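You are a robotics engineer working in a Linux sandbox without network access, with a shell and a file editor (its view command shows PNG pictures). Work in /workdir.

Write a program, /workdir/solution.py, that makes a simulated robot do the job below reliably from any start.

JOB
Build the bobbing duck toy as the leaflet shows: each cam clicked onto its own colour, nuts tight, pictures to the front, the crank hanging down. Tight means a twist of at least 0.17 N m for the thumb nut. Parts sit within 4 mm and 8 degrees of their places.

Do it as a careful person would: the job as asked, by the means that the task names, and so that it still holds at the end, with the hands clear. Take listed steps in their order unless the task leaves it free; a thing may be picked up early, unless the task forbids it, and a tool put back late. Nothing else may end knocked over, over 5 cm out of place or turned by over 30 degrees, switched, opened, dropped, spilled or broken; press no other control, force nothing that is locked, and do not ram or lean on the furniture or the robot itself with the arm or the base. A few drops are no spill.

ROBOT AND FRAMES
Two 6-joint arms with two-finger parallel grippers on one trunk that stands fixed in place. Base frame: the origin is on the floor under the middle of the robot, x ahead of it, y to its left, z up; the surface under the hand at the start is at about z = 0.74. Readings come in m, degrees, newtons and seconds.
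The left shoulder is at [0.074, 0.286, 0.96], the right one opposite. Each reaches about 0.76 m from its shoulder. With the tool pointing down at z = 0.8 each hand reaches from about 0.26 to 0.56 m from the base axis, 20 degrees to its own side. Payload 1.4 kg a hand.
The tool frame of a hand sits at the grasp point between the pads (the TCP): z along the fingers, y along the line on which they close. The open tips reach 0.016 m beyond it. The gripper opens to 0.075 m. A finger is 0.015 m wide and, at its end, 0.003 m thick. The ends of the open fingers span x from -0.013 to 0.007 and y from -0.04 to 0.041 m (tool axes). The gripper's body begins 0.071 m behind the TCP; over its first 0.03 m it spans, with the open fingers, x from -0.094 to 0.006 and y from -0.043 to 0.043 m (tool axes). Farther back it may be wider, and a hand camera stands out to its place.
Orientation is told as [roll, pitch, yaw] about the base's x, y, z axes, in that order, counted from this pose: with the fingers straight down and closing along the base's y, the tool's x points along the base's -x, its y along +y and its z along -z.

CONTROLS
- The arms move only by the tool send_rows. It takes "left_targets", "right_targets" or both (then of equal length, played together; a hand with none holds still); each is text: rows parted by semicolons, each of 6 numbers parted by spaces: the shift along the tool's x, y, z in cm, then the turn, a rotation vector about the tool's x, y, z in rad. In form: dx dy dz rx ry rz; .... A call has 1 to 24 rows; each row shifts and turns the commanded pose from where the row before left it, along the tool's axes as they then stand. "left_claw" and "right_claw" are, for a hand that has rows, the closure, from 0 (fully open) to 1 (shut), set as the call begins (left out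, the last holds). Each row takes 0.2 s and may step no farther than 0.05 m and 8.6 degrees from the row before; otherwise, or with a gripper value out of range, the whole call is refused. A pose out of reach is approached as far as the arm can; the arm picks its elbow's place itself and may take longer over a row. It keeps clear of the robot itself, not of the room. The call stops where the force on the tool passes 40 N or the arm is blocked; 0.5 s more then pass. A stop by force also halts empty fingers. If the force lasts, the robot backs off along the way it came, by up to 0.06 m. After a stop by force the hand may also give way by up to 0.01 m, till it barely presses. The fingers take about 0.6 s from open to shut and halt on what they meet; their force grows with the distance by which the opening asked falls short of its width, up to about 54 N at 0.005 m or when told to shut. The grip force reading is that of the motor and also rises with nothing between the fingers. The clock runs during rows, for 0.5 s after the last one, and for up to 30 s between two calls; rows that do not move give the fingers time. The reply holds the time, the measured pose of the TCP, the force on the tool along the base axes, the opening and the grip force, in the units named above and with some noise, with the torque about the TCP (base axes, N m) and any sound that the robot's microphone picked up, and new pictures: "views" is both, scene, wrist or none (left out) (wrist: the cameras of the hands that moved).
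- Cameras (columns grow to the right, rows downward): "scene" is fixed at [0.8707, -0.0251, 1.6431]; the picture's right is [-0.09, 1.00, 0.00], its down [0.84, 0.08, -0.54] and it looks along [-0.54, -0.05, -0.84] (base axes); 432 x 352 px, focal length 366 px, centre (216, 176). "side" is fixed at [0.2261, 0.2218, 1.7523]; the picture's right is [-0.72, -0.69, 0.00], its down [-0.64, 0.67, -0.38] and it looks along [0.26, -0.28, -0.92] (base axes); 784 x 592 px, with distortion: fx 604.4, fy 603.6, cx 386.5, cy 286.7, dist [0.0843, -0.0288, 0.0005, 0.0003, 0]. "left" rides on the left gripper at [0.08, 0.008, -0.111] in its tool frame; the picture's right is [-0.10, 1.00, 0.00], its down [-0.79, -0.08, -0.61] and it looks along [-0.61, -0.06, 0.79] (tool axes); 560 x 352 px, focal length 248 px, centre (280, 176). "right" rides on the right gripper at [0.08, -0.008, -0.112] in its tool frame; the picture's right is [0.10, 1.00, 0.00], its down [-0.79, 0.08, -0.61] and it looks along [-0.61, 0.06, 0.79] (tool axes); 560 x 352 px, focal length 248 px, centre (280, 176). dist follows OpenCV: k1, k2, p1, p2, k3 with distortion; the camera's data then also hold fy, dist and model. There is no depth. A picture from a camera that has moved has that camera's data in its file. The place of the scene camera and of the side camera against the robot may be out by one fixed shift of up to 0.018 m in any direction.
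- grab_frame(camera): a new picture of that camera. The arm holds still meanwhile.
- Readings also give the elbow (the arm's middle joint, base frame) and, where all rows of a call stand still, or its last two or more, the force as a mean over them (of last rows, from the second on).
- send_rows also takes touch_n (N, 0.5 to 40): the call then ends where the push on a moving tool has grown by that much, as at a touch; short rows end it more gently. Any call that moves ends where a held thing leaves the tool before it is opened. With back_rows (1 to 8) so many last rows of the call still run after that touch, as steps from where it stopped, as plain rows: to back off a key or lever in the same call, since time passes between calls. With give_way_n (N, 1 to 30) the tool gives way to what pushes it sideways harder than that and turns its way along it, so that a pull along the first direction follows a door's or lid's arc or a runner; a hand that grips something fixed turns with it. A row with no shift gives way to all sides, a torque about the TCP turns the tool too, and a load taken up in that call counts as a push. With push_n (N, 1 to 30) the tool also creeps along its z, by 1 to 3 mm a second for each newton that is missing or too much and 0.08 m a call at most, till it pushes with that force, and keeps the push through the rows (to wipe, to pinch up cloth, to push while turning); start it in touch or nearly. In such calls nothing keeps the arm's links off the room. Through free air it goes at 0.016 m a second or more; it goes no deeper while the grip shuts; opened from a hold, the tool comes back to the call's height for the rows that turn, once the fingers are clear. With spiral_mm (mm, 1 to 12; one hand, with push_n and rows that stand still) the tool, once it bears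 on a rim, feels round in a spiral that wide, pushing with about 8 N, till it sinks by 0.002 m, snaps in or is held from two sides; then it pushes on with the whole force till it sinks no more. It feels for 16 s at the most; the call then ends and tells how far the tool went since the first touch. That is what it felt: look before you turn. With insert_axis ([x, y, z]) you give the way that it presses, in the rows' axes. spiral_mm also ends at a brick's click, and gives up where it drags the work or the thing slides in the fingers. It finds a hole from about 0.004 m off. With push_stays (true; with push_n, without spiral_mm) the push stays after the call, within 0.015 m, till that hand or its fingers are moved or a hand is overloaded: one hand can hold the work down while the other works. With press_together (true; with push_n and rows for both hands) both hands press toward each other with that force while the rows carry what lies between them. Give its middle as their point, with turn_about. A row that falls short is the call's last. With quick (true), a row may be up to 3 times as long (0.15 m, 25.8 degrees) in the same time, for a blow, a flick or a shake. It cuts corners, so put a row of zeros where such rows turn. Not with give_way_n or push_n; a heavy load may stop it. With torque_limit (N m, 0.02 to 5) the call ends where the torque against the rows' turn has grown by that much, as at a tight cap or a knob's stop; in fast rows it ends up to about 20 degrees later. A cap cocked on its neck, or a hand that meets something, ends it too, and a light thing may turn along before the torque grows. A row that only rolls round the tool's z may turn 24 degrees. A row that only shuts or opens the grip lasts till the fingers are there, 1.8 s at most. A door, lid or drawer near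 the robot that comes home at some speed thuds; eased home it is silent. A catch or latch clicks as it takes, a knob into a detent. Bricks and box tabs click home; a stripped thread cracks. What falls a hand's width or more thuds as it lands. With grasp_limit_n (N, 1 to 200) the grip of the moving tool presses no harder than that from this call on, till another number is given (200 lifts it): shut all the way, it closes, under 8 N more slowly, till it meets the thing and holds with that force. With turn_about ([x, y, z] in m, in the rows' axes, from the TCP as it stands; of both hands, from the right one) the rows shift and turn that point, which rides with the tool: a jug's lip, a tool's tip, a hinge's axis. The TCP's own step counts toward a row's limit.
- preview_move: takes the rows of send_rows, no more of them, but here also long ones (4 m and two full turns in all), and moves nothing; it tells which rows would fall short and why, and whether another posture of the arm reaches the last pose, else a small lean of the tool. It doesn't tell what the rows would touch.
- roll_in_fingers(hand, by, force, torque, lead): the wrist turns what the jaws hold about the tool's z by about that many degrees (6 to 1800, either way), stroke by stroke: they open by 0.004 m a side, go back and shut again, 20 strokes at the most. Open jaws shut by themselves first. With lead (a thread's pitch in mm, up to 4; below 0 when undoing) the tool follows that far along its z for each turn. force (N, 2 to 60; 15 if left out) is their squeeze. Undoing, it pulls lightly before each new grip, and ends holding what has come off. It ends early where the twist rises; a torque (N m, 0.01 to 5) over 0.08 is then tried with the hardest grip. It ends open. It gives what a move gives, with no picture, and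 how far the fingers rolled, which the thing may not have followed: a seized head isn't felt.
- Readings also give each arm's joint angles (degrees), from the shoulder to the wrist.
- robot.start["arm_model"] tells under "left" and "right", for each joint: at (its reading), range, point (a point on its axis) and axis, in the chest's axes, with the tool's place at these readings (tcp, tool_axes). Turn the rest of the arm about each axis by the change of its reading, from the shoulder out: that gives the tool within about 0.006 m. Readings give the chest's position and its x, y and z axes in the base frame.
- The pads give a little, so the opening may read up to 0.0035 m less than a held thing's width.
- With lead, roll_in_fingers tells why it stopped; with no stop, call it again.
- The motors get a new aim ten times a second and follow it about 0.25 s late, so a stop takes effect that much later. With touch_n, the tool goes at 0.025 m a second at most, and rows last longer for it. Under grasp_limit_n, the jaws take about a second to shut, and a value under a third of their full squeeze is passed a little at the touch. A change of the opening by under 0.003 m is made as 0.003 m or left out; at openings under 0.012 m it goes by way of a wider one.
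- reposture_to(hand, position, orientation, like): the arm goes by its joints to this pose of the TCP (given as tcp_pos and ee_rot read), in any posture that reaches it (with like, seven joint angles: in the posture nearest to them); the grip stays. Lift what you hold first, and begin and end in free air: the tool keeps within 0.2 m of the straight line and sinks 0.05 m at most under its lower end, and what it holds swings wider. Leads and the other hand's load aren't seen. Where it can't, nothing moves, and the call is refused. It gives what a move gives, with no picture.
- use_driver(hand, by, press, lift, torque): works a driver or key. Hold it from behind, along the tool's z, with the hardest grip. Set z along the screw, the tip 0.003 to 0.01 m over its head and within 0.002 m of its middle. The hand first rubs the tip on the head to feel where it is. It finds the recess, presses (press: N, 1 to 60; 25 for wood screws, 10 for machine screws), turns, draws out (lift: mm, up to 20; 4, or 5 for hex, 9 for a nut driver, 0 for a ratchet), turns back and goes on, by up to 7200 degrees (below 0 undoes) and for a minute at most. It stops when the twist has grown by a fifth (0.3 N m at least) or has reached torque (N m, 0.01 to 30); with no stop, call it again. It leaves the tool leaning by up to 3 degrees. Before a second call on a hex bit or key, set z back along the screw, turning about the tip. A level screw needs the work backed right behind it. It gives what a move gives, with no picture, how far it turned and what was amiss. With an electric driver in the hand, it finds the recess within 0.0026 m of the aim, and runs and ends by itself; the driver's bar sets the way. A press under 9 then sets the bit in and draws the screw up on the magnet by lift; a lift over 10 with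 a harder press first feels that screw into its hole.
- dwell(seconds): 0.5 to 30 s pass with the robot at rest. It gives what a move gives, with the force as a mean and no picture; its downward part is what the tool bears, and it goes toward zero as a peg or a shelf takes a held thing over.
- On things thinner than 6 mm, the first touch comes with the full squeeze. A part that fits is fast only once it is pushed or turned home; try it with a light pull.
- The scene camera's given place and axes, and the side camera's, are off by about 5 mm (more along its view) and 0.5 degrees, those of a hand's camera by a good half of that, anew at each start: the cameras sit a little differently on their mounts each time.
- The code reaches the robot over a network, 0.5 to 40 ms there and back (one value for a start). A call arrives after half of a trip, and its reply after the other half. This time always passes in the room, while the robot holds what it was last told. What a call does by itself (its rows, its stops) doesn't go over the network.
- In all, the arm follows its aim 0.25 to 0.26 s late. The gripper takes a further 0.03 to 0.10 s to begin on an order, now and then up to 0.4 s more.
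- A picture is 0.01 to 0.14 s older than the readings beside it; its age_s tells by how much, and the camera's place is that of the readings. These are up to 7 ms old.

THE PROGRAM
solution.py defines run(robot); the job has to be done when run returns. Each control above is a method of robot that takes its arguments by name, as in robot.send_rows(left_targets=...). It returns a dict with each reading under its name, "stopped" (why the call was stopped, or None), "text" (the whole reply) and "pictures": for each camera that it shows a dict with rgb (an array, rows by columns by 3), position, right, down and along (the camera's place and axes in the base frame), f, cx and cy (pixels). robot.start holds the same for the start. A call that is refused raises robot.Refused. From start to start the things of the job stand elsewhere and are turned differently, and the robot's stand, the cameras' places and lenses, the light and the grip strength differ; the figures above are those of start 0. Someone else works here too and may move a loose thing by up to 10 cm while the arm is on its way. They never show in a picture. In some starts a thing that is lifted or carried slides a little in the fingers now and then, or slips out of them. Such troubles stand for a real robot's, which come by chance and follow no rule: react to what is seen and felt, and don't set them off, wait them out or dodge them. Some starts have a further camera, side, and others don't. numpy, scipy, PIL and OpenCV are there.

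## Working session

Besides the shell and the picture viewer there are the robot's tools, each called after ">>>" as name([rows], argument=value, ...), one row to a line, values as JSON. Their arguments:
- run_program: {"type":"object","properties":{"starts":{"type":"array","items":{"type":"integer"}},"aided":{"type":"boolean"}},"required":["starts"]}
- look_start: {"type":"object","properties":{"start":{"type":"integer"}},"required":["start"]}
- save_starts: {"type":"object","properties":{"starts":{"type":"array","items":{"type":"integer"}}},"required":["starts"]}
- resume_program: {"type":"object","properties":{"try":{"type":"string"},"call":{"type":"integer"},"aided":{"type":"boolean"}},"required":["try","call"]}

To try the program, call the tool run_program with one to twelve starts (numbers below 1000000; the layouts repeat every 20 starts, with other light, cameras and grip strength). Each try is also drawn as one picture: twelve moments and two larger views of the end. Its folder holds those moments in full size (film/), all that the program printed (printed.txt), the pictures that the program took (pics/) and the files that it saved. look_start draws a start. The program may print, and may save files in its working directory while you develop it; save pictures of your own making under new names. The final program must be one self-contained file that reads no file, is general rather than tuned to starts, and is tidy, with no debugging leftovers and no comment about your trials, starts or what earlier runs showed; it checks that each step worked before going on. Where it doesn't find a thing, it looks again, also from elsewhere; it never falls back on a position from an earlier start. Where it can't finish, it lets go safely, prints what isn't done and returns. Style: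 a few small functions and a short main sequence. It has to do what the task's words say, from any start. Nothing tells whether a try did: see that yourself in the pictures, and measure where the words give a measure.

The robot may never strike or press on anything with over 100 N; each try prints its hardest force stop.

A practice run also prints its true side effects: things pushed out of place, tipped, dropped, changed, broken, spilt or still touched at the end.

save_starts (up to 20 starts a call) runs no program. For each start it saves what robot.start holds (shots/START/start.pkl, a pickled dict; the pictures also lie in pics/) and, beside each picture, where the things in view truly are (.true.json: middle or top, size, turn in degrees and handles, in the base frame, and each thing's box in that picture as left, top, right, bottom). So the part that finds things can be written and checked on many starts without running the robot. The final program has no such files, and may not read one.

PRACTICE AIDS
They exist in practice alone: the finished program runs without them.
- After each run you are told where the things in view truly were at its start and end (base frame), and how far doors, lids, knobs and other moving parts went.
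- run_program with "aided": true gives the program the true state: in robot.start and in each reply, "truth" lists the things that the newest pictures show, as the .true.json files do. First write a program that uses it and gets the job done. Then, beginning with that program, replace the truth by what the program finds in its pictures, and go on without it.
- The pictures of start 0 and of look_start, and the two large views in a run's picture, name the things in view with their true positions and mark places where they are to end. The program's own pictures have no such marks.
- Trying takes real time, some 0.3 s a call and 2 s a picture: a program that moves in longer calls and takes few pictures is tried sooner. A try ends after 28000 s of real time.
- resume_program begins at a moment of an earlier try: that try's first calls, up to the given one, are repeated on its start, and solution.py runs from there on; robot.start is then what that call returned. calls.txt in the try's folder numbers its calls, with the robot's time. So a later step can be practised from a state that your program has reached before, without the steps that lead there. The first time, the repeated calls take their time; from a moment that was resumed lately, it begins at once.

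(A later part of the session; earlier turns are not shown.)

View /workdir/tmp/a.png

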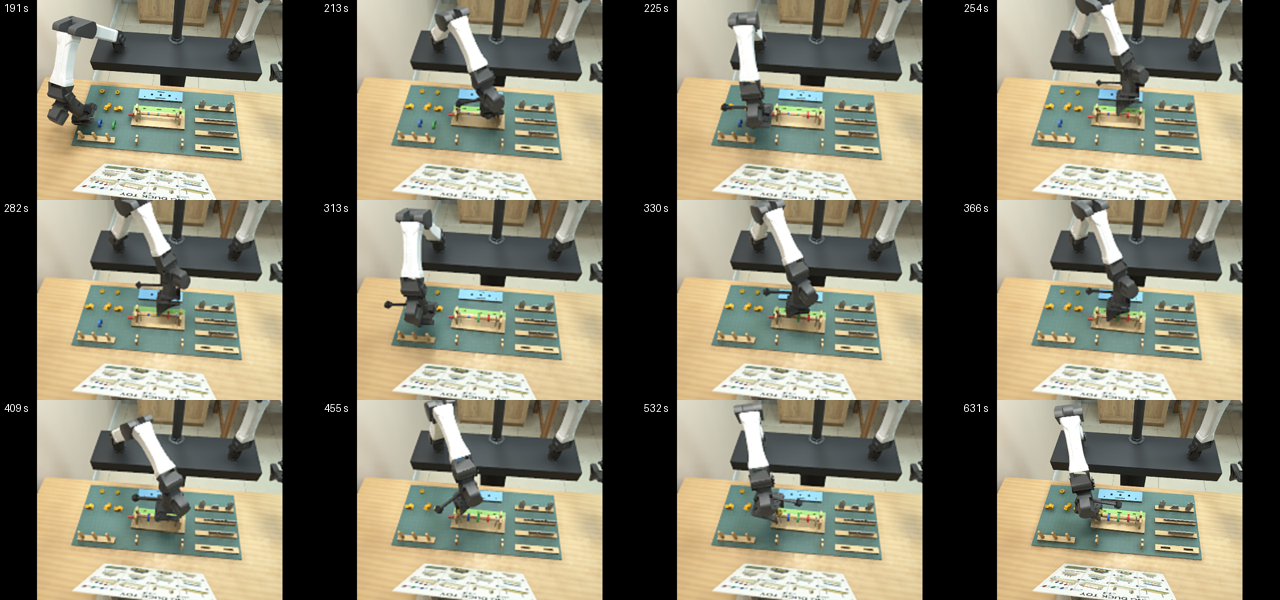

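View /workdir/tmp/b.png

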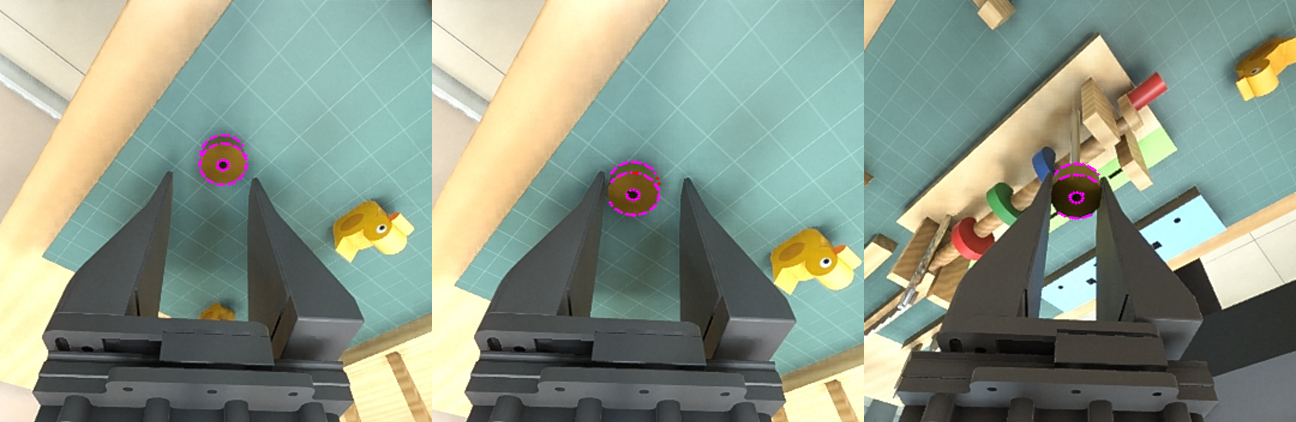

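```bash
cd /workdir && wc -l src/*.py dev/*.py exp/*.py && cat build.py
```

```text
    16 src/00_head.py
   128 src/10_geometry.py
   185 src/20_model.py
   102 src/30_vision.py
   105 src/31_edges.py
   149 src/32_fit.py
   128 src/35_search.py
   104 src/40_kinematics.py
   190 src/45_hand.py
    48 src/50_planning.py
   237 src/60_bench.py
   108 src/65_plans.py
   127 src/70_handling.py
    46 dev/ba.py
    51 dev/ba2.py
    25 dev/basic.py
    82 dev/calib0.py
    25 dev/calib1.py
    21 dev/face.py
    27 dev/feas.py
    11 dev/fing.py
    41 dev/fing2.py
    15 dev/fing3.py
   110 dev/hooks.py
    37 dev/kin.py
     7 dev/lib.py
    36 dev/lk.py
    43 dev/parts1.py
    10 dev/t.py
    15 dev/t1.py
    14 dev/t2.py
    31 dev/t3.py
    22 dev/t4.py
     9 dev/t5.py
    13 dev/t6.py
    14 dev/t7.py
    19 dev/t8.py
    26 dev/t9.py
    17 dev/u.py
    14 dev/view.py
    16 exp/e1.py
    21 exp/e10.py
    20 exp/e11.py
    10 exp/e12.py
    26 exp/e2.py
    18 exp/e3.py
    36 exp/e4.py
    15 exp/e5.py
    18 exp/e6.py
     8 exp/e7.py
    13 exp/e8.py
     8 exp/e9.py
  2617 total
"""build.py [dev [experiment.py]] -> solution.py"""
import glob,sys
text='\n\n'.join(open(f).read().strip('\n')+'\n' for f in sorted(glob.glob('/workdir/src/*.py')))
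if len(sys.argv)>1:
    text+='\n\n'+open('/workdir/dev/hooks.py').read()
    if len(sys.argv)>2: text+='\n\n'+open(sys.argv[2]).read()
compile(text,'solution.py','exec')
open('/workdir/solution.py','w').write(text)
print(len(text.split('\n')),'lines')
```

```bash
cd /workdir && cat src/00_head.py src/10_geometry.py src/20_model.py
```

```text
"""Builds the bobbing duck toy.

Lengths are in millimetres and poses are 4 x 4 matrices. The kit frame has its
origin on the mat under the middle of the toy, x away from the robot, y to the
left and z up.
"""
import contextlib
import functools
import itertools

import cv2
import numpy as np
from scipy.linalg import block_diag
from scipy.optimize import lsq_linear
from scipy.spatial import cKDTree
from scipy.spatial.transform import Rotation
# ------------------------------------------------------------------ geometry

X, Y, Z = np.eye(3)
inverse = np.linalg.inv


def pose(position=(0, 0, 0), rotation=np.eye(3)):
    matrix = np.eye(4)
    matrix[:3, :3], matrix[:3, 3] = rotation, position
    return matrix


def turn(axis, degrees):
    return Rotation.from_rotvec(np.multiply(axis, np.radians(degrees))).as_matrix()


def rotvec(rotation):
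    return Rotation.from_matrix(rotation[:3, :3]).as_rotvec()


def apply(matrix, points):
    return np.asarray(points, float) @ matrix[:3, :3].T + matrix[:3, 3]


def nudged(matrix, step):
    """The pose after a shift and a turn (six numbers) along its own axes."""
    return matrix @ pose(step[:3], Rotation.from_rotvec(step[3:]).as_matrix())


def difference(start, end):
    """The six numbers that nudge one pose into another."""
    relative = inverse(start) @ end
    return np.r_[relative[:3, 3], rotvec(relative)]


def shifted(matrix, shift):
    return pose(shift) @ matrix


def rectangle(u, v, width, height):
    return [(u + a * width / 2, v + b * height / 2) for a, b in ((-1, -1), (1, -1), (1, 1), (-1, 1))]


def arc(u, v, radii, first, last, count):
    angles = np.radians(np.linspace(first, last, count))
    return [tuple(point) for point in np.c_[np.cos(angles), np.sin(angles)] * radii + (u, v)]


def circle(u, v, radius, sides=20):
    return arc(u, v, radius, 0, 360, sides + 1)[:-1]


def mirrored(half):
    """An outline from its half with positive first coordinates."""
    return list(half) + [(-u, v) for u, v in half[::-1] if u > 1e-6]


def wound(outline, sense):
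    outline = np.array(outline, float)
    u, v = outline.T
    return outline if sense * (u @ np.roll(v, -1) - v @ np.roll(u, -1)) > 0 else outline[::-1]


class Shape:
    """A body made of lofts: corners, flat faces and the edges between them."""

    def __init__(self):
        self.corners = np.zeros((0, 3))
        self.edges = np.zeros((0, 4), int)
        self.normals = np.zeros((0, 3))
        self.loops, self.paints = [], []

    def add_face(self, loops, normal, paint):
        self.loops.append(loops)
        self.normals = np.vstack([self.normals, normal / np.linalg.norm(normal)])
        self.paints.append(paint)
        return len(self.loops) - 1

    def add_walls(self, rings, caps, paint):
        """Joins rings of as many corners each, from one cap to the other."""
        count = len(rings[0])
        numbers = len(self.corners) + np.arange(count * len(rings)).reshape(-1, count)
        self.corners = np.vstack([self.corners, *rings])
        self.loops[caps[0]].append(numbers[0])
        self.loops[caps[1]].append(numbers[-1])
        below = np.full(count, caps[0])
        for lower, upper in zip(numbers, numbers[1:]):
            loops = np.c_[lower, np.roll(lower, -1), np.roll(upper, -1), upper]
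            a, b, c, d = self.corners[loops.T]
            walls = np.array([self.add_face([loop], normal, paint) for loop, normal in zip(loops, np.cross(c - a, d - b))])
            self.edges = np.r_[self.edges, np.c_[loops[:, :2], walls, below], np.c_[loops[:, 1:3], walls, np.roll(walls, -1)]]
            below = walls
        self.edges = np.r_[self.edges, np.c_[loops[:, 2:], below, np.full(count, caps[1])]]

    def loft(self, axes, sections, paint, holes=(), ends=None):
        """Adds outlines that are drawn in two axes, each at its level along the third."""
        frame = np.eye(3)[["xyz".index(name) for name in axes]]
        caps = [self.add_face([], sign * frame[2], end) for sign, end in zip((-1, 1), ends or (paint, paint))]

        def ring(level, outline, sense):
            return np.c_[wound(outline, sense * np.linalg.det(frame)), np.full(len(outline), level)] @ frame

        self.add_walls([ring(level, outline, 1) for level, outline in sections], caps, paint)
        for hole in holes:
            self.add_walls([ring(sections[end][0], hole, -1) for end in (0, -1)], caps, "hole")
        return self

    def prism(self, axes, outline, low, high, paint, holes=(), ends=None):
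        return self.loft(axes, [(low, outline), (high, outline)], paint, holes, ends)

    def box(self, x, y, length_x, length_y, low, high, paint, holes=(), ends=None):
        return self.prism("xyz", rectangle(x, y, length_x, length_y), low, high, paint, holes, ends)

    def cloud(self, spacing):
        """Points all over the four-cornered faces."""
        points = [self.corners]
        for loop in (loops[0] for loops in self.loops if len(loops[0]) == 4):
            a, b, c, d = self.corners[loop]
            lengths = np.linalg.norm([[b - a, c - d], [d - a, c - b]], axis=2).max(1)
            s, t = (grid.reshape(-1, 1) for grid in np.meshgrid(*(np.linspace(0, 1, int(n / spacing) + 2) for n in lengths)))
            points.append((a + (b - a) * s) * (1 - t) + (d + (c - d) * s) * t)
        points = np.concatenate(points)
        return points[np.unique(np.round(points / spacing * 2), axis=0, return_index=True)[1]]


@functools.lru_cache(maxsize=None)
def cloud_of(shape):
    return shape.cloud(4)
# ----------------------------------------------------------------- the things

MAT_HEIGHT = 749.0
MAT_X, MAT_Y = (-180, 160), (-380, 380)
GRID_LINES = np.array([((x, MAT_Y[0], 0), (x, MAT_Y[1], 0)) for x in range(-170, 160, 20)]
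                      + [((MAT_X[0], y, 0), (MAT_X[1], y, 0)) for y in range(-370, 380, 20)], float).swapaxes(0, 1)
STUDS = ((16, 80), (16, -80))
SEATS = {"red": 45, "green": 0, "blue": -45}
CAMS = {"red": ((17.9, 17.9), 6.0, 14.4), "green": ((22.0, 15.9), 0.0, 12.3), "blue": ((18.9, 18.9), -5.0, 15.5)}
BASE_TOP, AXLE, DECK_BOTTOM, DECK_TOP, STUD_TOP = 18.0, 54.0, 88.0, 104.0, 111.0
RACK_TOP, TAB, ROD_LENGTH, SOCKET = 15.0, 13.0, 78.0, 10.0
QUARTER = pose(rotation=turn(Z, 90))
FINGER_SECTIONS = ((-71, -90, 3, 24.5), (-60, -89, 3, 24.5), (-49.8, -65.2, 2, 23.8), (-40, -51.2, 1.7, 20),
                   (-26, -40.4, 1.4, 14.05), (-10.4, -28.1, 0.8, 7.55), (3, -16.3, 0, 5.2), (16, -4.3, 0, 2.8))
FULL_OPENING, PAD = 75.1, np.array([0.0, 0.0, 9.0])


def finger_shape(side):
    return Shape().loft("xyz", [(z, [(x, side * y) for x, y in ((heel, inner), (6.1, inner), (6.1, outer), (heel, outer))])
                                for z, heel, inner, outer in FINGER_SECTIONS], "finger")


FINGERS = {side: finger_shape(side) for side in (1, -1)}
PALM = Shape().box(-44, 0, 100, 86, -101, -71, "finger").box(-44, 0, 60, 60, -150, -101, "finger")
WRIST = Shape().box(-44, 0, 90, 90, -260, -150, "finger").box(28, 0, 84, 24, -130, -118, "finger")
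WRIST.box(89, 0, 38, 48, -140, -101, "finger")


SHELF_FRONT, SHELF_TOP = 160.0, 895.0


def shelf_shape():
    """The robot's own stand, in the base frame."""
    shape = Shape().box(0, 0, 2 * SHELF_FRONT, 1100, 0, SHELF_TOP, "finger")
    for y in (300, -300):
        shape.prism("xyz", circle(60, y, 65), 895, 1030, "finger")
    return shape


def racks_shape():
    shape = Shape().box(125, 270, 26, 190, 0, RACK_TOP, "wood").box(125, -270, 26, 170, 0, RACK_TOP, "wood")
    for x in (-80, -10, 55):
        shape.box(x, 270, 22, 190, 0, RACK_TOP, "wood")
    fork = np.add(mirrored([(16, 0), (16, 46), (5.4, 46), (5.4, 35)]), (120, 0))
    for y in (115, -85):
        shape.prism("xzy", fork, y - 4.5, y + 4.5, "wood")
    return shape


def base_shape():
    shape = Shape().box(5, 0, 80, 250, 0, BASE_TOP, "wood", [rectangle(0, y, 41, 9.3) for y in (100, -100)])
    slots = [rectangle(-48, y, 4.5, length) for y, length in ((0, 23), (72, 14), (-72, 14))]
    shape.box(-48.5, 0, 27, 250, 0, BASE_TOP, "wood", slots, ("wood", "grass"))
    for stud in STUDS:
        shape.prism("xyz", circle(*stud, 3, 12), BASE_TOP, STUD_TOP, "steel")
    return shape


def cheek_shape():
    half = [(20, -TAB), (20, 0), (29, 0), (29, 70), (8.3, 70), (5.35, 66), (5.35, 31)]
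    return Shape().prism("xzy", mirrored(half), -4.5, 4.5, "wood")


def shaft_shape():
    shape = Shape()
    for low, high in ((-94.7, -50.6), (-39.4, -5.6), (5.6, 39.4), (50.6, 94.7)):
        shape.prism("xzy", circle(0, 0, 6.9), low, high, "wood")
    for colour, y in SEATS.items():
        shape.prism("xzy", rectangle(0, 0, 10, 10), y - 5.6, y + 5.6, colour)
    shape.prism("xzy", circle(0, 0, 5), 94.7, 110, "wood").prism("xzy", circle(0, 0, 5), -110, -94.7, "wood")
    shape.prism("xzy", arc(0, 0, 7.9, 0, 180, 9) + arc(0, -22, 7.9, 180, 360, 9), -117, -110, "wood")
    return shape.prism("xzy", circle(0, -22, 6.7), -141, -117, "red")


def cam_shape(colour):
    radii, middle, foot = CAMS[colour]
    rim = arc(0, middle, radii, -np.degrees(np.arcsin(foot / radii[1])), 90, 12)
    slot = [(5.25, 5.1), (5.25, middle - foot + 2), (6.5, middle - foot)]
    return Shape().prism("xzy", mirrored(slot + rim), -5, 5, colour)


def deck_shape():
    holes = [circle(*stud, 3.65, 12) for stud in STUDS] + [rectangle(0, y, 11, 11) for y in SEATS.values()]
    holes += [rectangle(19, 0, 4.6, 51.2), rectangle(-19, 0, 4.6, 37.3)]
    return Shape().box(0, 0, 58, 224, 0, DECK_TOP - DECK_BOTTOM, "wood", holes, ("wood", "pond"))


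def nut_shape():
    shape = Shape().prism("xyz", circle(0, 0, 6.5, 12), 0, 4, "olive")
    return shape.prism("xyz", circle(0, 0, 12.85, 12), 4, 14, "olive", [circle(0, 0, 3.1, 12)], ("olive", "brass"))


def card_shape(half, tab, paint):
    outline = mirrored([(tab / 2, -TAB), (tab / 2, 0)] + half)
    return Shape().prism("yzx", outline, -2, 2, "card", ends=(paint, "card"))


def wave_shape(length, height, teeth, tab, paint):
    crest = [(length / 2 * (1 - i / teeth), height - 5 * (i % 2)) for i in range(teeth + 1)]
    return card_shape([(length / 2, 0)] + crest, tab, paint)


def frog_shape():
    half = [(20, 0), (22.8, 3.5), (20.5, 6.5), (15.5, 7.8), (16.6, 13), (15.8, 19), (13, 24)]
    return card_shape(half + arc(8, 27.3, 5.3, -10, 160, 6) + [(0, 28.3)], 22, "leaf")


def bulrush_shape():
    side = [(13, 0), (15, 32), (11.3, 32), (12.6, 41)] + arc(10, 48.5, (3.9, 9), -30, 210, 7) + [(7, 41), (5.7, 32)]
    return card_shape(side + [(2.9, 32), (2.9, 55)] + arc(0, 62.5, (3.9, 9), -20, 90, 4), 13, "leaf")


def rod_shape():
    return Shape().box(0, 0, 10, 10, 0, ROD_LENGTH, "wood")


def duck_shape():
    breast = [(11, 0), (14.5, 3.5), (15.8, 8.5), (14.7, 13), (11.5, 16.5), (14.3, 18.8), (16, 21.4)]
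    head = [(20.5, 22), (22.5, 23.6), (20.5, 25.2)] + arc(8.3, 24.4, 8.2, 10, 215, 10)
    back = [(-4, 18.8), (-11, 16.3), (-18.6, 21.7), (-15.3, 6.5), (-13.8, 3), (-11, 0)]
    return Shape().prism("yzx", breast + head + back, -8.5, 8.5, "yellow")


class Body:
    """A thing in the room; its pose is None as long as it has not been found."""

    def __init__(self, name, shape, place=None):
        self.name, self.shape, self.pose, self.goal = name, shape, place, np.eye(4)


class Part(Body):
    """A part of the toy: what it sits on, its place on the base, how far it slides in, and where it can be held.

    A grip is a point, a closing direction and a width.
    """

    def __init__(self, name, shape, parent, goal, depth, grips, turns=1, rack=None):
        super().__init__(name, shape, rack)
        self.kind = name.split()[-1]
        self.parent, self.goal, self.depth, self.grips, self.rack = parent, pose(goal), depth, grips, rack
        self.symmetries = [pose(rotation=turn(Z, 360 * i / turns)) for i in range(turns)]
        self.mounted = False


def frame_parts(base):
    cheek_grips = [((0, 0, z), X, 58) for z in (58, 45)] + [((x, 0, 58), Y, 9) for x in (17, -17)]
    cheeks = [Part(f"{side} cheek", cheek_shape(), base, (0, 100 * sign, BASE_TOP), TAB, cheek_grips, 2,
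                   pose((125, 270 + 50 * sign, RACK_TOP)) @ QUARTER) for side, sign in (("right", -1), ("left", 1))]
    shaft_grips = [((0, y, 0), turn(Y, lean) @ X, 13.8) for lean in (0, -15, 15, -30, -45) for y in (-22, 22)]
    shaft = Part("crank shaft", shaft_shape(), base, (0, 0, AXLE), 39, shaft_grips, 1, pose((120, 15, 40)))
    cams = []
    for colour, y in reversed(SEATS.items()):
        radii, middle, foot = CAMS[colour]
        grips = [((0, side, middle), X, 2 * radii[0]) for side in (0, 3, -3)]
        cams.append(Part(f"{colour} cam", cam_shape(colour), shaft, (0, y, AXLE), 5 + foot - middle, grips, 2))
    deck = Part("pond deck", deck_shape(), base, (0, 0, DECK_BOTTOM), STUD_TOP - DECK_BOTTOM, [((0, 0, 10), X, 58)], 1,
                pose((-135, 0, 0)))
    nut_grips = [((0, 0, 10), turn(Z, 15 + 30 * i) @ X, 25) for i in range(6)]
    nuts = [Part(f"{side} nut", nut_shape(), base, (*stud, DECK_TOP), STUD_TOP - DECK_TOP, nut_grips, 12)
            for side, stud in zip(("left", "right"), STUDS)]
    return [*cheeks, shaft, *cams, deck, *nuts], deck


def scenery_parts(base, deck):
    waves = [Part(f"{paint} wave", wave_shape(length, height, teeth, tab, paint), deck, (x, 0, DECK_TOP), TAB,
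                  [((0, 0, height - 7), X, 4)], 1, pose((rack, 290, RACK_TOP)))
             for paint, x, rack, length, height, teeth, tab in (("teal", -19, -10, 150, 19, 7, 36), ("navy", 19, 55, 112, 30, 5, 50))]
    rods, ducks = [], []
    for (colour, y), rack in zip(SEATS.items(), (-210, -270, -330)):
        foot = AXLE + CAMS[colour][1] + CAMS[colour][0][1]
        grips = [((0, 0, ROD_LENGTH - 12), axis, 10) for axis in (X, Y)]
        rods.append(Part(f"{colour} cam's rod", rod_shape(), deck, (0, y, foot), DECK_TOP - foot, grips, 4, pose((125, rack, 1))))
        grips = [((0, 0, 12), X, 17), ((4, 0, 9), Y, 31), ((-4, 0, 9), Y, 31)]
        ducks.append(Part(f"{colour} cam's duck", duck_shape(), rods[-1], (0, y, foot + ROD_LENGTH - SOCKET), SOCKET, grips))
    rushes = [Part(f"{side} bulrush", bulrush_shape(), base, (-48, 72 * sign, BASE_TOP), TAB, [((0, 0, 63), X, 4)], 1,
                   pose((-80, 270 + 65 * sign, RACK_TOP))) for side, sign in (("right", -1), ("left", 1))]
    grips = [((0, y, z), X, 4) for y, z in ((0, 24), (8, 28), (-8, 28))]
    frog = Part("card frog", frog_shape(), base, (-48, 0, BASE_TOP), TAB, grips, 1, pose((-80, 270, RACK_TOP)))
    return [*waves, *rods, *ducks, *rushes, frog]


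def kit_parts(base):
    """The parts in the order of the leaflet."""
    frame, deck = frame_parts(base)
    return frame + scenery_parts(base, deck)
```

```bash
cd /workdir && cat src/30_vision.py src/31_edges.py src/32_fit.py
```

```text
# -------------------------------------------------------------------- vision

WIDTH, HEIGHT = 560, 352
NEAR = 12.0
PAINTS = {"mat": (110, 150, 142), "wood": (235, 210, 160), "table": (235, 195, 135),
          "grass": (180, 230, 135), "pond": (165, 220, 238), "hole": (80, 60, 40),
          "steel": (170, 165, 150), "red": (205, 70, 62), "green": (75, 170, 88),
          "blue": (62, 108, 190), "yellow": (240, 182, 50), "brass": (220, 180, 70),
          "teal": (55, 135, 148), "navy": (45, 85, 155), "leaf": (62, 130, 60),
          "olive": (105, 125, 65), "card": (190, 192, 182), "finger": (55, 55, 58)}


class Photo:
    """A picture of a hand camera, with the camera's pose in the kit frame."""

    def __init__(self, picture, place):
        self.rgb = picture["rgb"].astype(np.float32)
        self.focal = picture["f"]
        self.centre = np.array([picture["cx"], picture["cy"]]) - 0.5
        self.pose = place

    def pixels(self, local):
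        return local[..., :2] / local[..., 2:] * self.focal + self.centre

    def project(self, points):
        return self.pixels(apply(inverse(self.pose), points))

    def rays(self, pixels):
        flat = (np.asarray(pixels, float) - self.centre) / self.focal
        return np.concatenate([flat, np.ones_like(flat[..., :1])], axis=-1)

    def on_level(self, pixels, height):
        """Where the rays through the pixels meet a level plane."""
        rays = self.rays(pixels) @ self.pose[:3, :3].T
        return self.pose[:3, 3] + rays * (height - self.pose[2, 3]) / rays[..., 2:]

    def colours(self, pixels):
        return cv2.remap(self.rgb, pixels.astype(np.float32), None, cv2.INTER_LINEAR,
                         borderMode=cv2.BORDER_REPLICATE)


def clipped(loop):
    """The part of a loop that lies in front of the camera."""
    if loop[:, 2].min() >= NEAR:
        return loop
    kept = []
    for a, b in zip(loop, np.roll(loop, -1, axis=0)):
        if a[2] >= NEAR:
            kept.append(a)
        if (a[2] >= NEAR) != (b[2] >= NEAR):
            kept.append(a + (b - a) * (NEAR - a[2]) / (b[2] - a[2]))
    return np.array(kept).reshape(-1, 3)


class Drawing:
    """What a photo should show: the face and the body at every pixel."""

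    def __init__(self, photo, bodies):
        self.photo = photo
        self.nearness = np.zeros((HEIGHT, WIDTH), np.float32)
        self.face = np.zeros((HEIGHT, WIDTH), np.int32)
        planes, colours, names, paints = [np.zeros(3)], [PAINTS["table"]], [""], ["table"]
        for body in bodies:
            shape, local = body.shape, inverse(photo.pose) @ body.pose
            corners, normals = apply(local, shape.corners), shape.normals @ local[:3, :3].T
            offsets = (normals * corners[[loops[0][0] for loops in shape.loops]]).sum(1)
            light = 0.62 + 0.38 * (shape.normals @ body.pose[2, :3]).clip(-0.3, 1)
            for i in np.flatnonzero(offsets < -1e-3):
                plane = normals[i] / offsets[i]
                if self.fill([clipped(corners[loop]) for loop in shape.loops[i]], plane, len(planes)):
                    planes.append(plane)
                    colours.append(np.multiply(PAINTS[shape.paints[i]], light[i]))
                    names.append(body.name)
                    paints.append(shape.paints[i])
        self.planes, self.colours = np.array(planes), np.array(colours, float)
        self.names, self.paints = np.array(names), np.array(paints)

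    def fill(self, loops, plane, number):
        loops = [self.photo.pixels(loop) for loop in loops if len(loop) > 2]
        if not loops:
            return False
        left, top = np.maximum(np.floor(loops[0].min(0)), 0).astype(int)
        right, bottom = np.minimum(np.ceil(loops[0].max(0)) + 1, (WIDTH, HEIGHT)).astype(int)
        if right <= left or bottom <= top:
            return False
        inside = np.zeros((bottom - top, right - left), np.uint8)
        cv2.fillPoly(inside, [np.round((loop - (left, top)) * 16).astype(np.int32) for loop in loops], 1, shift=4)
        u = (np.arange(left, right) - self.photo.centre[0]) / self.photo.focal
        v = (np.arange(top, bottom) - self.photo.centre[1]) / self.photo.focal
        nearness = np.minimum(plane[0] * u + (plane[1] * v + plane[2])[:, None], 1 / NEAR)
        window = np.s_[top:bottom, left:right]
        nearer = (inside > 0) & (nearness > self.nearness[window])
        self.nearness[window][nearer] = nearness[nearer]
        self.face[window][nearer] = number
        return True

    def face_at(self, pixels):
        u, v = np.moveaxis(np.round(pixels).astype(int), -1, 0)
        return self.face[v.clip(0, HEIGHT - 1), u.clip(0, WIDTH - 1)]

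    def mask(self, *names):
        return np.isin(self.names, names)[self.face]
class Edges:
    """Points on the visible edges of a body, and how well the photo fits beside each."""

    STEP = 0.5

    def __init__(self, drawing, body, reach, spacing=4.0):
        self.photo, self.body = drawing.photo, body
        found = [outline_points(drawing, body, spacing)]
        found += [grid_points(drawing, 2 * spacing)] if body.name == "mat" and reach <= 6 else []
        self.points, self.across, self.contrast = (np.concatenate(column) for column in zip(*found))
        self.pixels = self.photo.project(self.points)
        self.offsets = np.arange(-reach, reach + self.STEP / 2, self.STEP)
        self.response = self.responses() if len(self.points) else np.zeros((0, len(self.offsets)))

    def responses(self):
        """The strength of the expected step, or of a grid line, at each offset across an edge."""
        offsets = np.arange(-3, len(self.offsets) + 3) * self.STEP + self.offsets[0]
        spots = self.pixels[:, None] + offsets[:, None] * self.across[:, None]
        along = (self.across @ [[0, 1], [-1, 0]])[:, None]
        profile = np.mean([self.photo.colours(spots + k * along) for k in (-2, -1, 0, 1, 2)], axis=0)
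        size = np.linalg.norm(self.contrast, axis=1)
        slope = (profile[:, 5:-1] + profile[:, 4:-2] - profile[:, 2:-4] - profile[:, 1:-5]) / 3
        signed = np.einsum("nlc,nc->nl", slope, self.contrast / np.maximum(size, 1e-9)[:, None])
        step = np.maximum(signed * (size[:, None] > 45), 0.5 * np.linalg.norm(slope, axis=2))
        grey = profile.mean(2)
        line = 1.5 * (2 * grey[:, 3:-3] - grey[:, :-6] - grey[:, 6:]) * (np.abs(grey[:, :-6] - grey[:, 6:]) < 10)
        return np.maximum(np.where(size[:, None] > 0, step, line), 0)

    def peaks(self, count=3):
        """The best few offsets for each point, and how much each is to be believed."""
        before, middle, after = self.response[:, :-2], self.response[:, 1:-1], self.response[:, 2:]
        height = np.where((middle > before) & (middle >= after), middle, 0)
        best = np.argsort(-height, axis=1)[:, :count]
        before, middle, after, height = (np.take_along_axis(a, best, 1) for a in (before, middle, after, height))
        fraction = 0.5 * (before - after) / np.minimum(before - 2 * middle + after, -1e-6)
        belief = height ** 2 / (height ** 2 + 10 ** 2) * (height / np.maximum(height[:, :1], 1e-6)) ** 0.5
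        return self.offsets[best + 1] + self.STEP * fraction.clip(-1, 1), belief

    def found(self):
        """Which of the points lie on an edge in the photo."""
        offsets, belief = self.peaks()
        return ((np.abs(offsets) < 1.2) & (belief > 0.2)).any(1)

    def slopes(self, pivot):
        """How far each point moves across its edge for a nudge of the pivot."""
        local = apply(inverse(self.photo.pose), self.points)
        pull = np.c_[self.across, -(self.across * local[:, :2]).sum(1) / local[:, 2]]
        pull = (pull * self.photo.focal / local[:, 2:]) @ self.photo.pose[:3, :3].T @ pivot[:3, :3]
        return np.c_[pull, np.cross(apply(inverse(pivot), self.points), pull)]


def spaced_points(photo, starts, ends, spacing):
    """Points along segments, evenly spaced in the photo, with the direction across them."""
    to_camera = inverse(photo.pose)
    a, b = apply(to_camera, starts), apply(to_camera, ends)
    low, high = np.zeros(len(a)), np.ones(len(a))
    side, rise = (np.array([WIDTH, HEIGHT]) / 2 - 4) / photo.focal
    for plane, least in (((1, 0, side), 0), ((-1, 0, side), 0), ((0, 1, rise), 0), ((0, -1, rise), 0), (Z, 2 * NEAR)):
        first, second = a @ plane - least, b @ plane - least
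        crossing = first / np.where(first == second, 1e-9, first - second)
        low = np.where(first < 0, np.maximum(low, np.where(second < 0, 1, crossing)), low)
        high = np.where(second < 0, np.minimum(high, crossing), high)
    seen = low < high
    a, b = (a + (b - a) * low[:, None])[seen], (a + (b - a) * high[:, None])[seen]
    span = photo.pixels(b) - photo.pixels(a)
    length = np.linalg.norm(span, axis=1)
    counts = np.where(length > 1.5, np.maximum(np.floor(length / spacing - 0.3), 1), 0).astype(int)
    index = np.repeat(np.arange(len(a)), counts)
    part = ((np.arange(len(index)) - np.repeat(np.cumsum(counts) - counts, counts) + 1) / (counts[index] + 1))[:, None]
    near, far = (1 - part) / a[index, 2:], part / b[index, 2:]
    return (a[index] * near + b[index] * far) / (near + far), (span[index] / length[index, None]) @ [[0, 1], [-1, 0]]


def outline_points(drawing, body, spacing):
    """The visible creases and silhouettes of a body, with the step in colour across them."""
    photo, name, shape, place = drawing.photo, body.name, body.shape, body.pose
    corners, normals = apply(place, shape.corners), shape.normals @ place[:3, :3].T
    start, end, one, other = shape.edges.T
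    sight = corners[start] - photo.pose[:3, 3]
    front, back = (sight * normals[one]).sum(1) < 0, (sight * normals[other]).sum(1) < 0
    crease = (normals[one] * normals[other]).sum(1) < 0.8
    drawn = (front != back) | (front & crease)
    local, across = spaced_points(photo, corners[start[drawn]], corners[end[drawn]], spacing)
    pixels = photo.pixels(local)
    sides = [drawing.face_at(pixels + sign * 1.6 * across) for sign in (-1, 1)]
    gaps = np.array([((drawing.planes[side] * local).sum(1) - 1) * local[:, 2] for side in sides])
    own = np.array([drawing.names[side] == name for side in sides])
    contrast = drawing.colours[sides[1]] - drawing.colours[sides[0]]
    keep = (gaps < np.where(own, 3.0, 0.6)).all(0) & (own & (np.abs(gaps) < 3)).any(0)
    keep &= np.linalg.norm(contrast, axis=1) > 8
    for sign in (-1, 1):
        keep &= (drawing.paints[drawing.face_at(pixels + sign * 4 * across)] != "finger") | name.startswith("finger")
    return apply(photo.pose, local[keep]), across[keep], contrast[keep]


def grid_points(drawing, spacing):
    """The points of the mat's grid lines that lie open and near enough to be seen."""
    photo = drawing.photo
    local, across = spaced_points(photo, *GRID_LINES, spacing)
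    pixels = photo.pixels(local)
    points = apply(photo.pose, local)
    keep = np.linalg.norm(photo.on_level(pixels + across, 0) - points, axis=1) < 2.2
    for k in (-5, 0, 5):
        keep &= drawing.paints[drawing.face_at(pixels + k * across)] == "mat"
    return points[keep], across[keep], np.zeros((keep.sum(), 3))


def covariance(shifts, degrees):
    return np.diag(np.square(np.r_[np.broadcast_to(shifts, 3), np.radians(np.broadcast_to(degrees, 3))]))


def about(pivot, spread):
    """A spread that is given about a pivot, about the origin of the frame that the pivot stands in."""
    lever = np.kron(np.eye(2), pivot[:3, :3])
    lever[:3, 3:] = np.cross(pivot[:3, 3], pivot[:3, :3].T).T
    return lever @ spread @ lever.T


def level(body, spread):
    """A spread that is given in the kit's axes, in those of a body."""
    return about(pose(rotation=body.pose[:3, :3].T), spread)


class Guess:
    """The uncertain pose of a body, with the things that move along with it."""

    def __init__(self, body, spread, riders=()):
        self.body, self.spread, self.movers = body, spread, [body, *riders]
        self.total, self.doubt = np.zeros(6), spread

    def state(self):
        return [mover.pose for mover in self.movers], self.total, self.doubt

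    def restore(self, state):
        poses, self.total, self.doubt = state
        for mover, place in zip(self.movers, poses):
            mover.pose = place

    def nudge(self, step):
        change = nudged(self.body.pose, step) @ inverse(self.body.pose)
        for mover in self.movers:
            mover.pose = change @ mover.pose
        self.total = self.total + step

    def surprise(self):
        """How far the body has been moved, in standard deviations."""
        return np.sqrt(self.total @ inverse(self.spread) @ self.total)

    def sense(self, body, photo):
        """One if a nudge moves the body before the camera, minus one if it moves the camera."""
        return (body in self.movers) - (photo in self.movers)

    def slopes(self, edges):
        return self.sense(edges.body, edges.photo) * edges.slopes(self.body.pose)


def rough_step(sets, guess, share, random, tries=1200):
    """The nudge that brings most edges onto a likely place, searched over a share of the spread."""
    root = np.linalg.cholesky(guess.spread) * share
    slopes = np.concatenate([guess.slopes(edges) for edges in sets]) @ root
    response = np.concatenate([edges.response for edges in sets])
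    thinned = np.s_[::max(1, len(slopes) // 300)]
    slopes, merit = slopes[thinned], (response / (response + 20)).astype(np.float32)[thinned]
    rows, middle = np.arange(len(slopes)), merit.shape[1] // 2
    trials = np.r_[np.zeros((1, 6)), random.normal(size=(2 * tries, 6))]
    scale = inverse(np.linalg.cholesky(slopes.T @ slopes / len(slopes) + np.eye(6) * 4.0))
    for blur in (4.0, 3.0, 2.0, 1.2, 0.8):
        width = 2 * round(blur) + 1
        soft = cv2.blur(cv2.dilate(merit, np.ones((1, width))), (width, 1))
        soft = np.pad(soft - soft.mean(1, keepdims=True), ((0, 0), (1, 1)))
        columns = np.round(trials @ slopes.T / Edges.STEP).astype(int) + middle + 1
        score = soft[rows, columns.clip(0, soft.shape[1] - 1)].mean(1) - 0.003 * (trials ** 2).sum(1)
        best = trials[np.argsort(-score)[:tries // 15]]
        trials = np.r_[best, np.repeat(best, 14, axis=0) + 0.5 * blur * random.normal(size=(14 * len(best), 6)) @ scale]
    return root @ best[0]


def fine_step(sets, guesses, widths):
    """Nudges all the guesses together onto the edges, and notes how sure each of them is then."""
    slopes = np.concatenate([np.hstack([guess.slopes(edges) for guess in guesses]) for edges in sets])
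    offsets, belief = (np.concatenate(column) for column in zip(*(edges.peaks() for edges in sets)))
    prior = block_diag(*(inverse(guess.spread) for guess in guesses))
    expected = -np.concatenate([guess.total for guess in guesses])
    step = np.zeros(len(prior))
    for width in np.repeat(widths, 3):
        share = belief * np.exp(-0.5 * ((offsets - (slopes @ step)[:, None]) / width) ** 2)
        share *= belief / (share.sum(1, keepdims=True) + 0.15) / (2 * width) ** 2
        doubt = inverse((slopes.T * share.sum(1)) @ slopes + prior)
        step = doubt @ (slopes.T @ (share * offsets).sum(1) + prior @ expected)
    for guess, first in zip(guesses, range(0, len(step), 6)):
        guess.nudge(step[first:first + 6])
        guess.doubt = doubt[first:first + 6, first:first + 6]


class View:
    """A photo, and a model of the room that is brought into line with it by the edges of its bodies."""

    def __init__(self, photo, bodies):
        self.photo, self.bodies, self.found = photo, bodies, {}
        self.random = np.random.default_rng(0)
        self.redraw()

    def redraw(self):
        self.drawing = Drawing(self.photo, self.bodies)

    def edges(self, bodies, reach):
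        return [Edges(self.drawing, body, reach, 2.5 if isinstance(body, Part) else 4.0) for body in bodies]

    def share(self, *bodies):
        """The share of the bodies' edges that the photo bore out at their last fit; a bad one among them tells."""
        hits, counts = np.array([(self.found[body].sum(), len(self.found[body])) for body in bodies]).T
        weights = 150 / np.maximum(counts, 150)
        return min(hits @ weights / (counts @ weights + 5), ((hits + 20) / (counts + 20)).min() + 0.15)

    def roughly(self, guess, watched):
        bodies = [body for body in watched if guess.sense(body, self.photo)]
        slopes = np.concatenate([guess.slopes(edges) for edges in self.edges(bodies, 1)])
        if len(slopes) < 12:
            return
        scatter = np.sqrt(np.percentile(((slopes @ guess.spread) * slopes).sum(1), 80))
        for share in (1.0, 0.4, 0.15):
            if scatter * share > 1.2:
                sets = self.edges(bodies, int(np.clip(3 * scatter * share, 7, 40)))
                if sum(len(edges.points) for edges in sets) >= 12:
                    guess.nudge(rough_step(sets, guess, share, self.random))
                    self.redraw()

    def attempt(self, guesses, watched):
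        self.redraw()
        for guess in guesses:
            self.roughly(guess, watched)
        for reach, widths in ((5, (1.8, 1.1)), (3, (1.0, 0.6))):
            fine_step(self.edges(watched, reach), guesses, widths)
            self.redraw()
        self.found = self.found | {edges.body: edges.found() for edges in self.edges(watched, 3)}
        return self.share(*watched)

    def fit(self, guesses, watched, least, tries=1):
        """Keeps the best of some attempts if it bears out enough of the edges; else nothing is changed."""
        before, best = [guess.state() for guess in guesses], None
        for _ in range(tries):
            share = self.attempt(guesses, watched)
            if best is None or share > best[0]:
                best = share, self.found, [guess.state() for guess in guesses]
            if best[0] > least + 0.12:
                break
            for guess, state in zip(guesses, best[2]):
                guess.restore(state)
                guess.nudge(self.random.multivariate_normal(np.zeros(6), 0.5 * guess.spread))
        share, self.found, after = best
        for guess, state in zip(guesses, after if share > least else before):
            guess.restore(state)
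        self.redraw()
        return share > least
```

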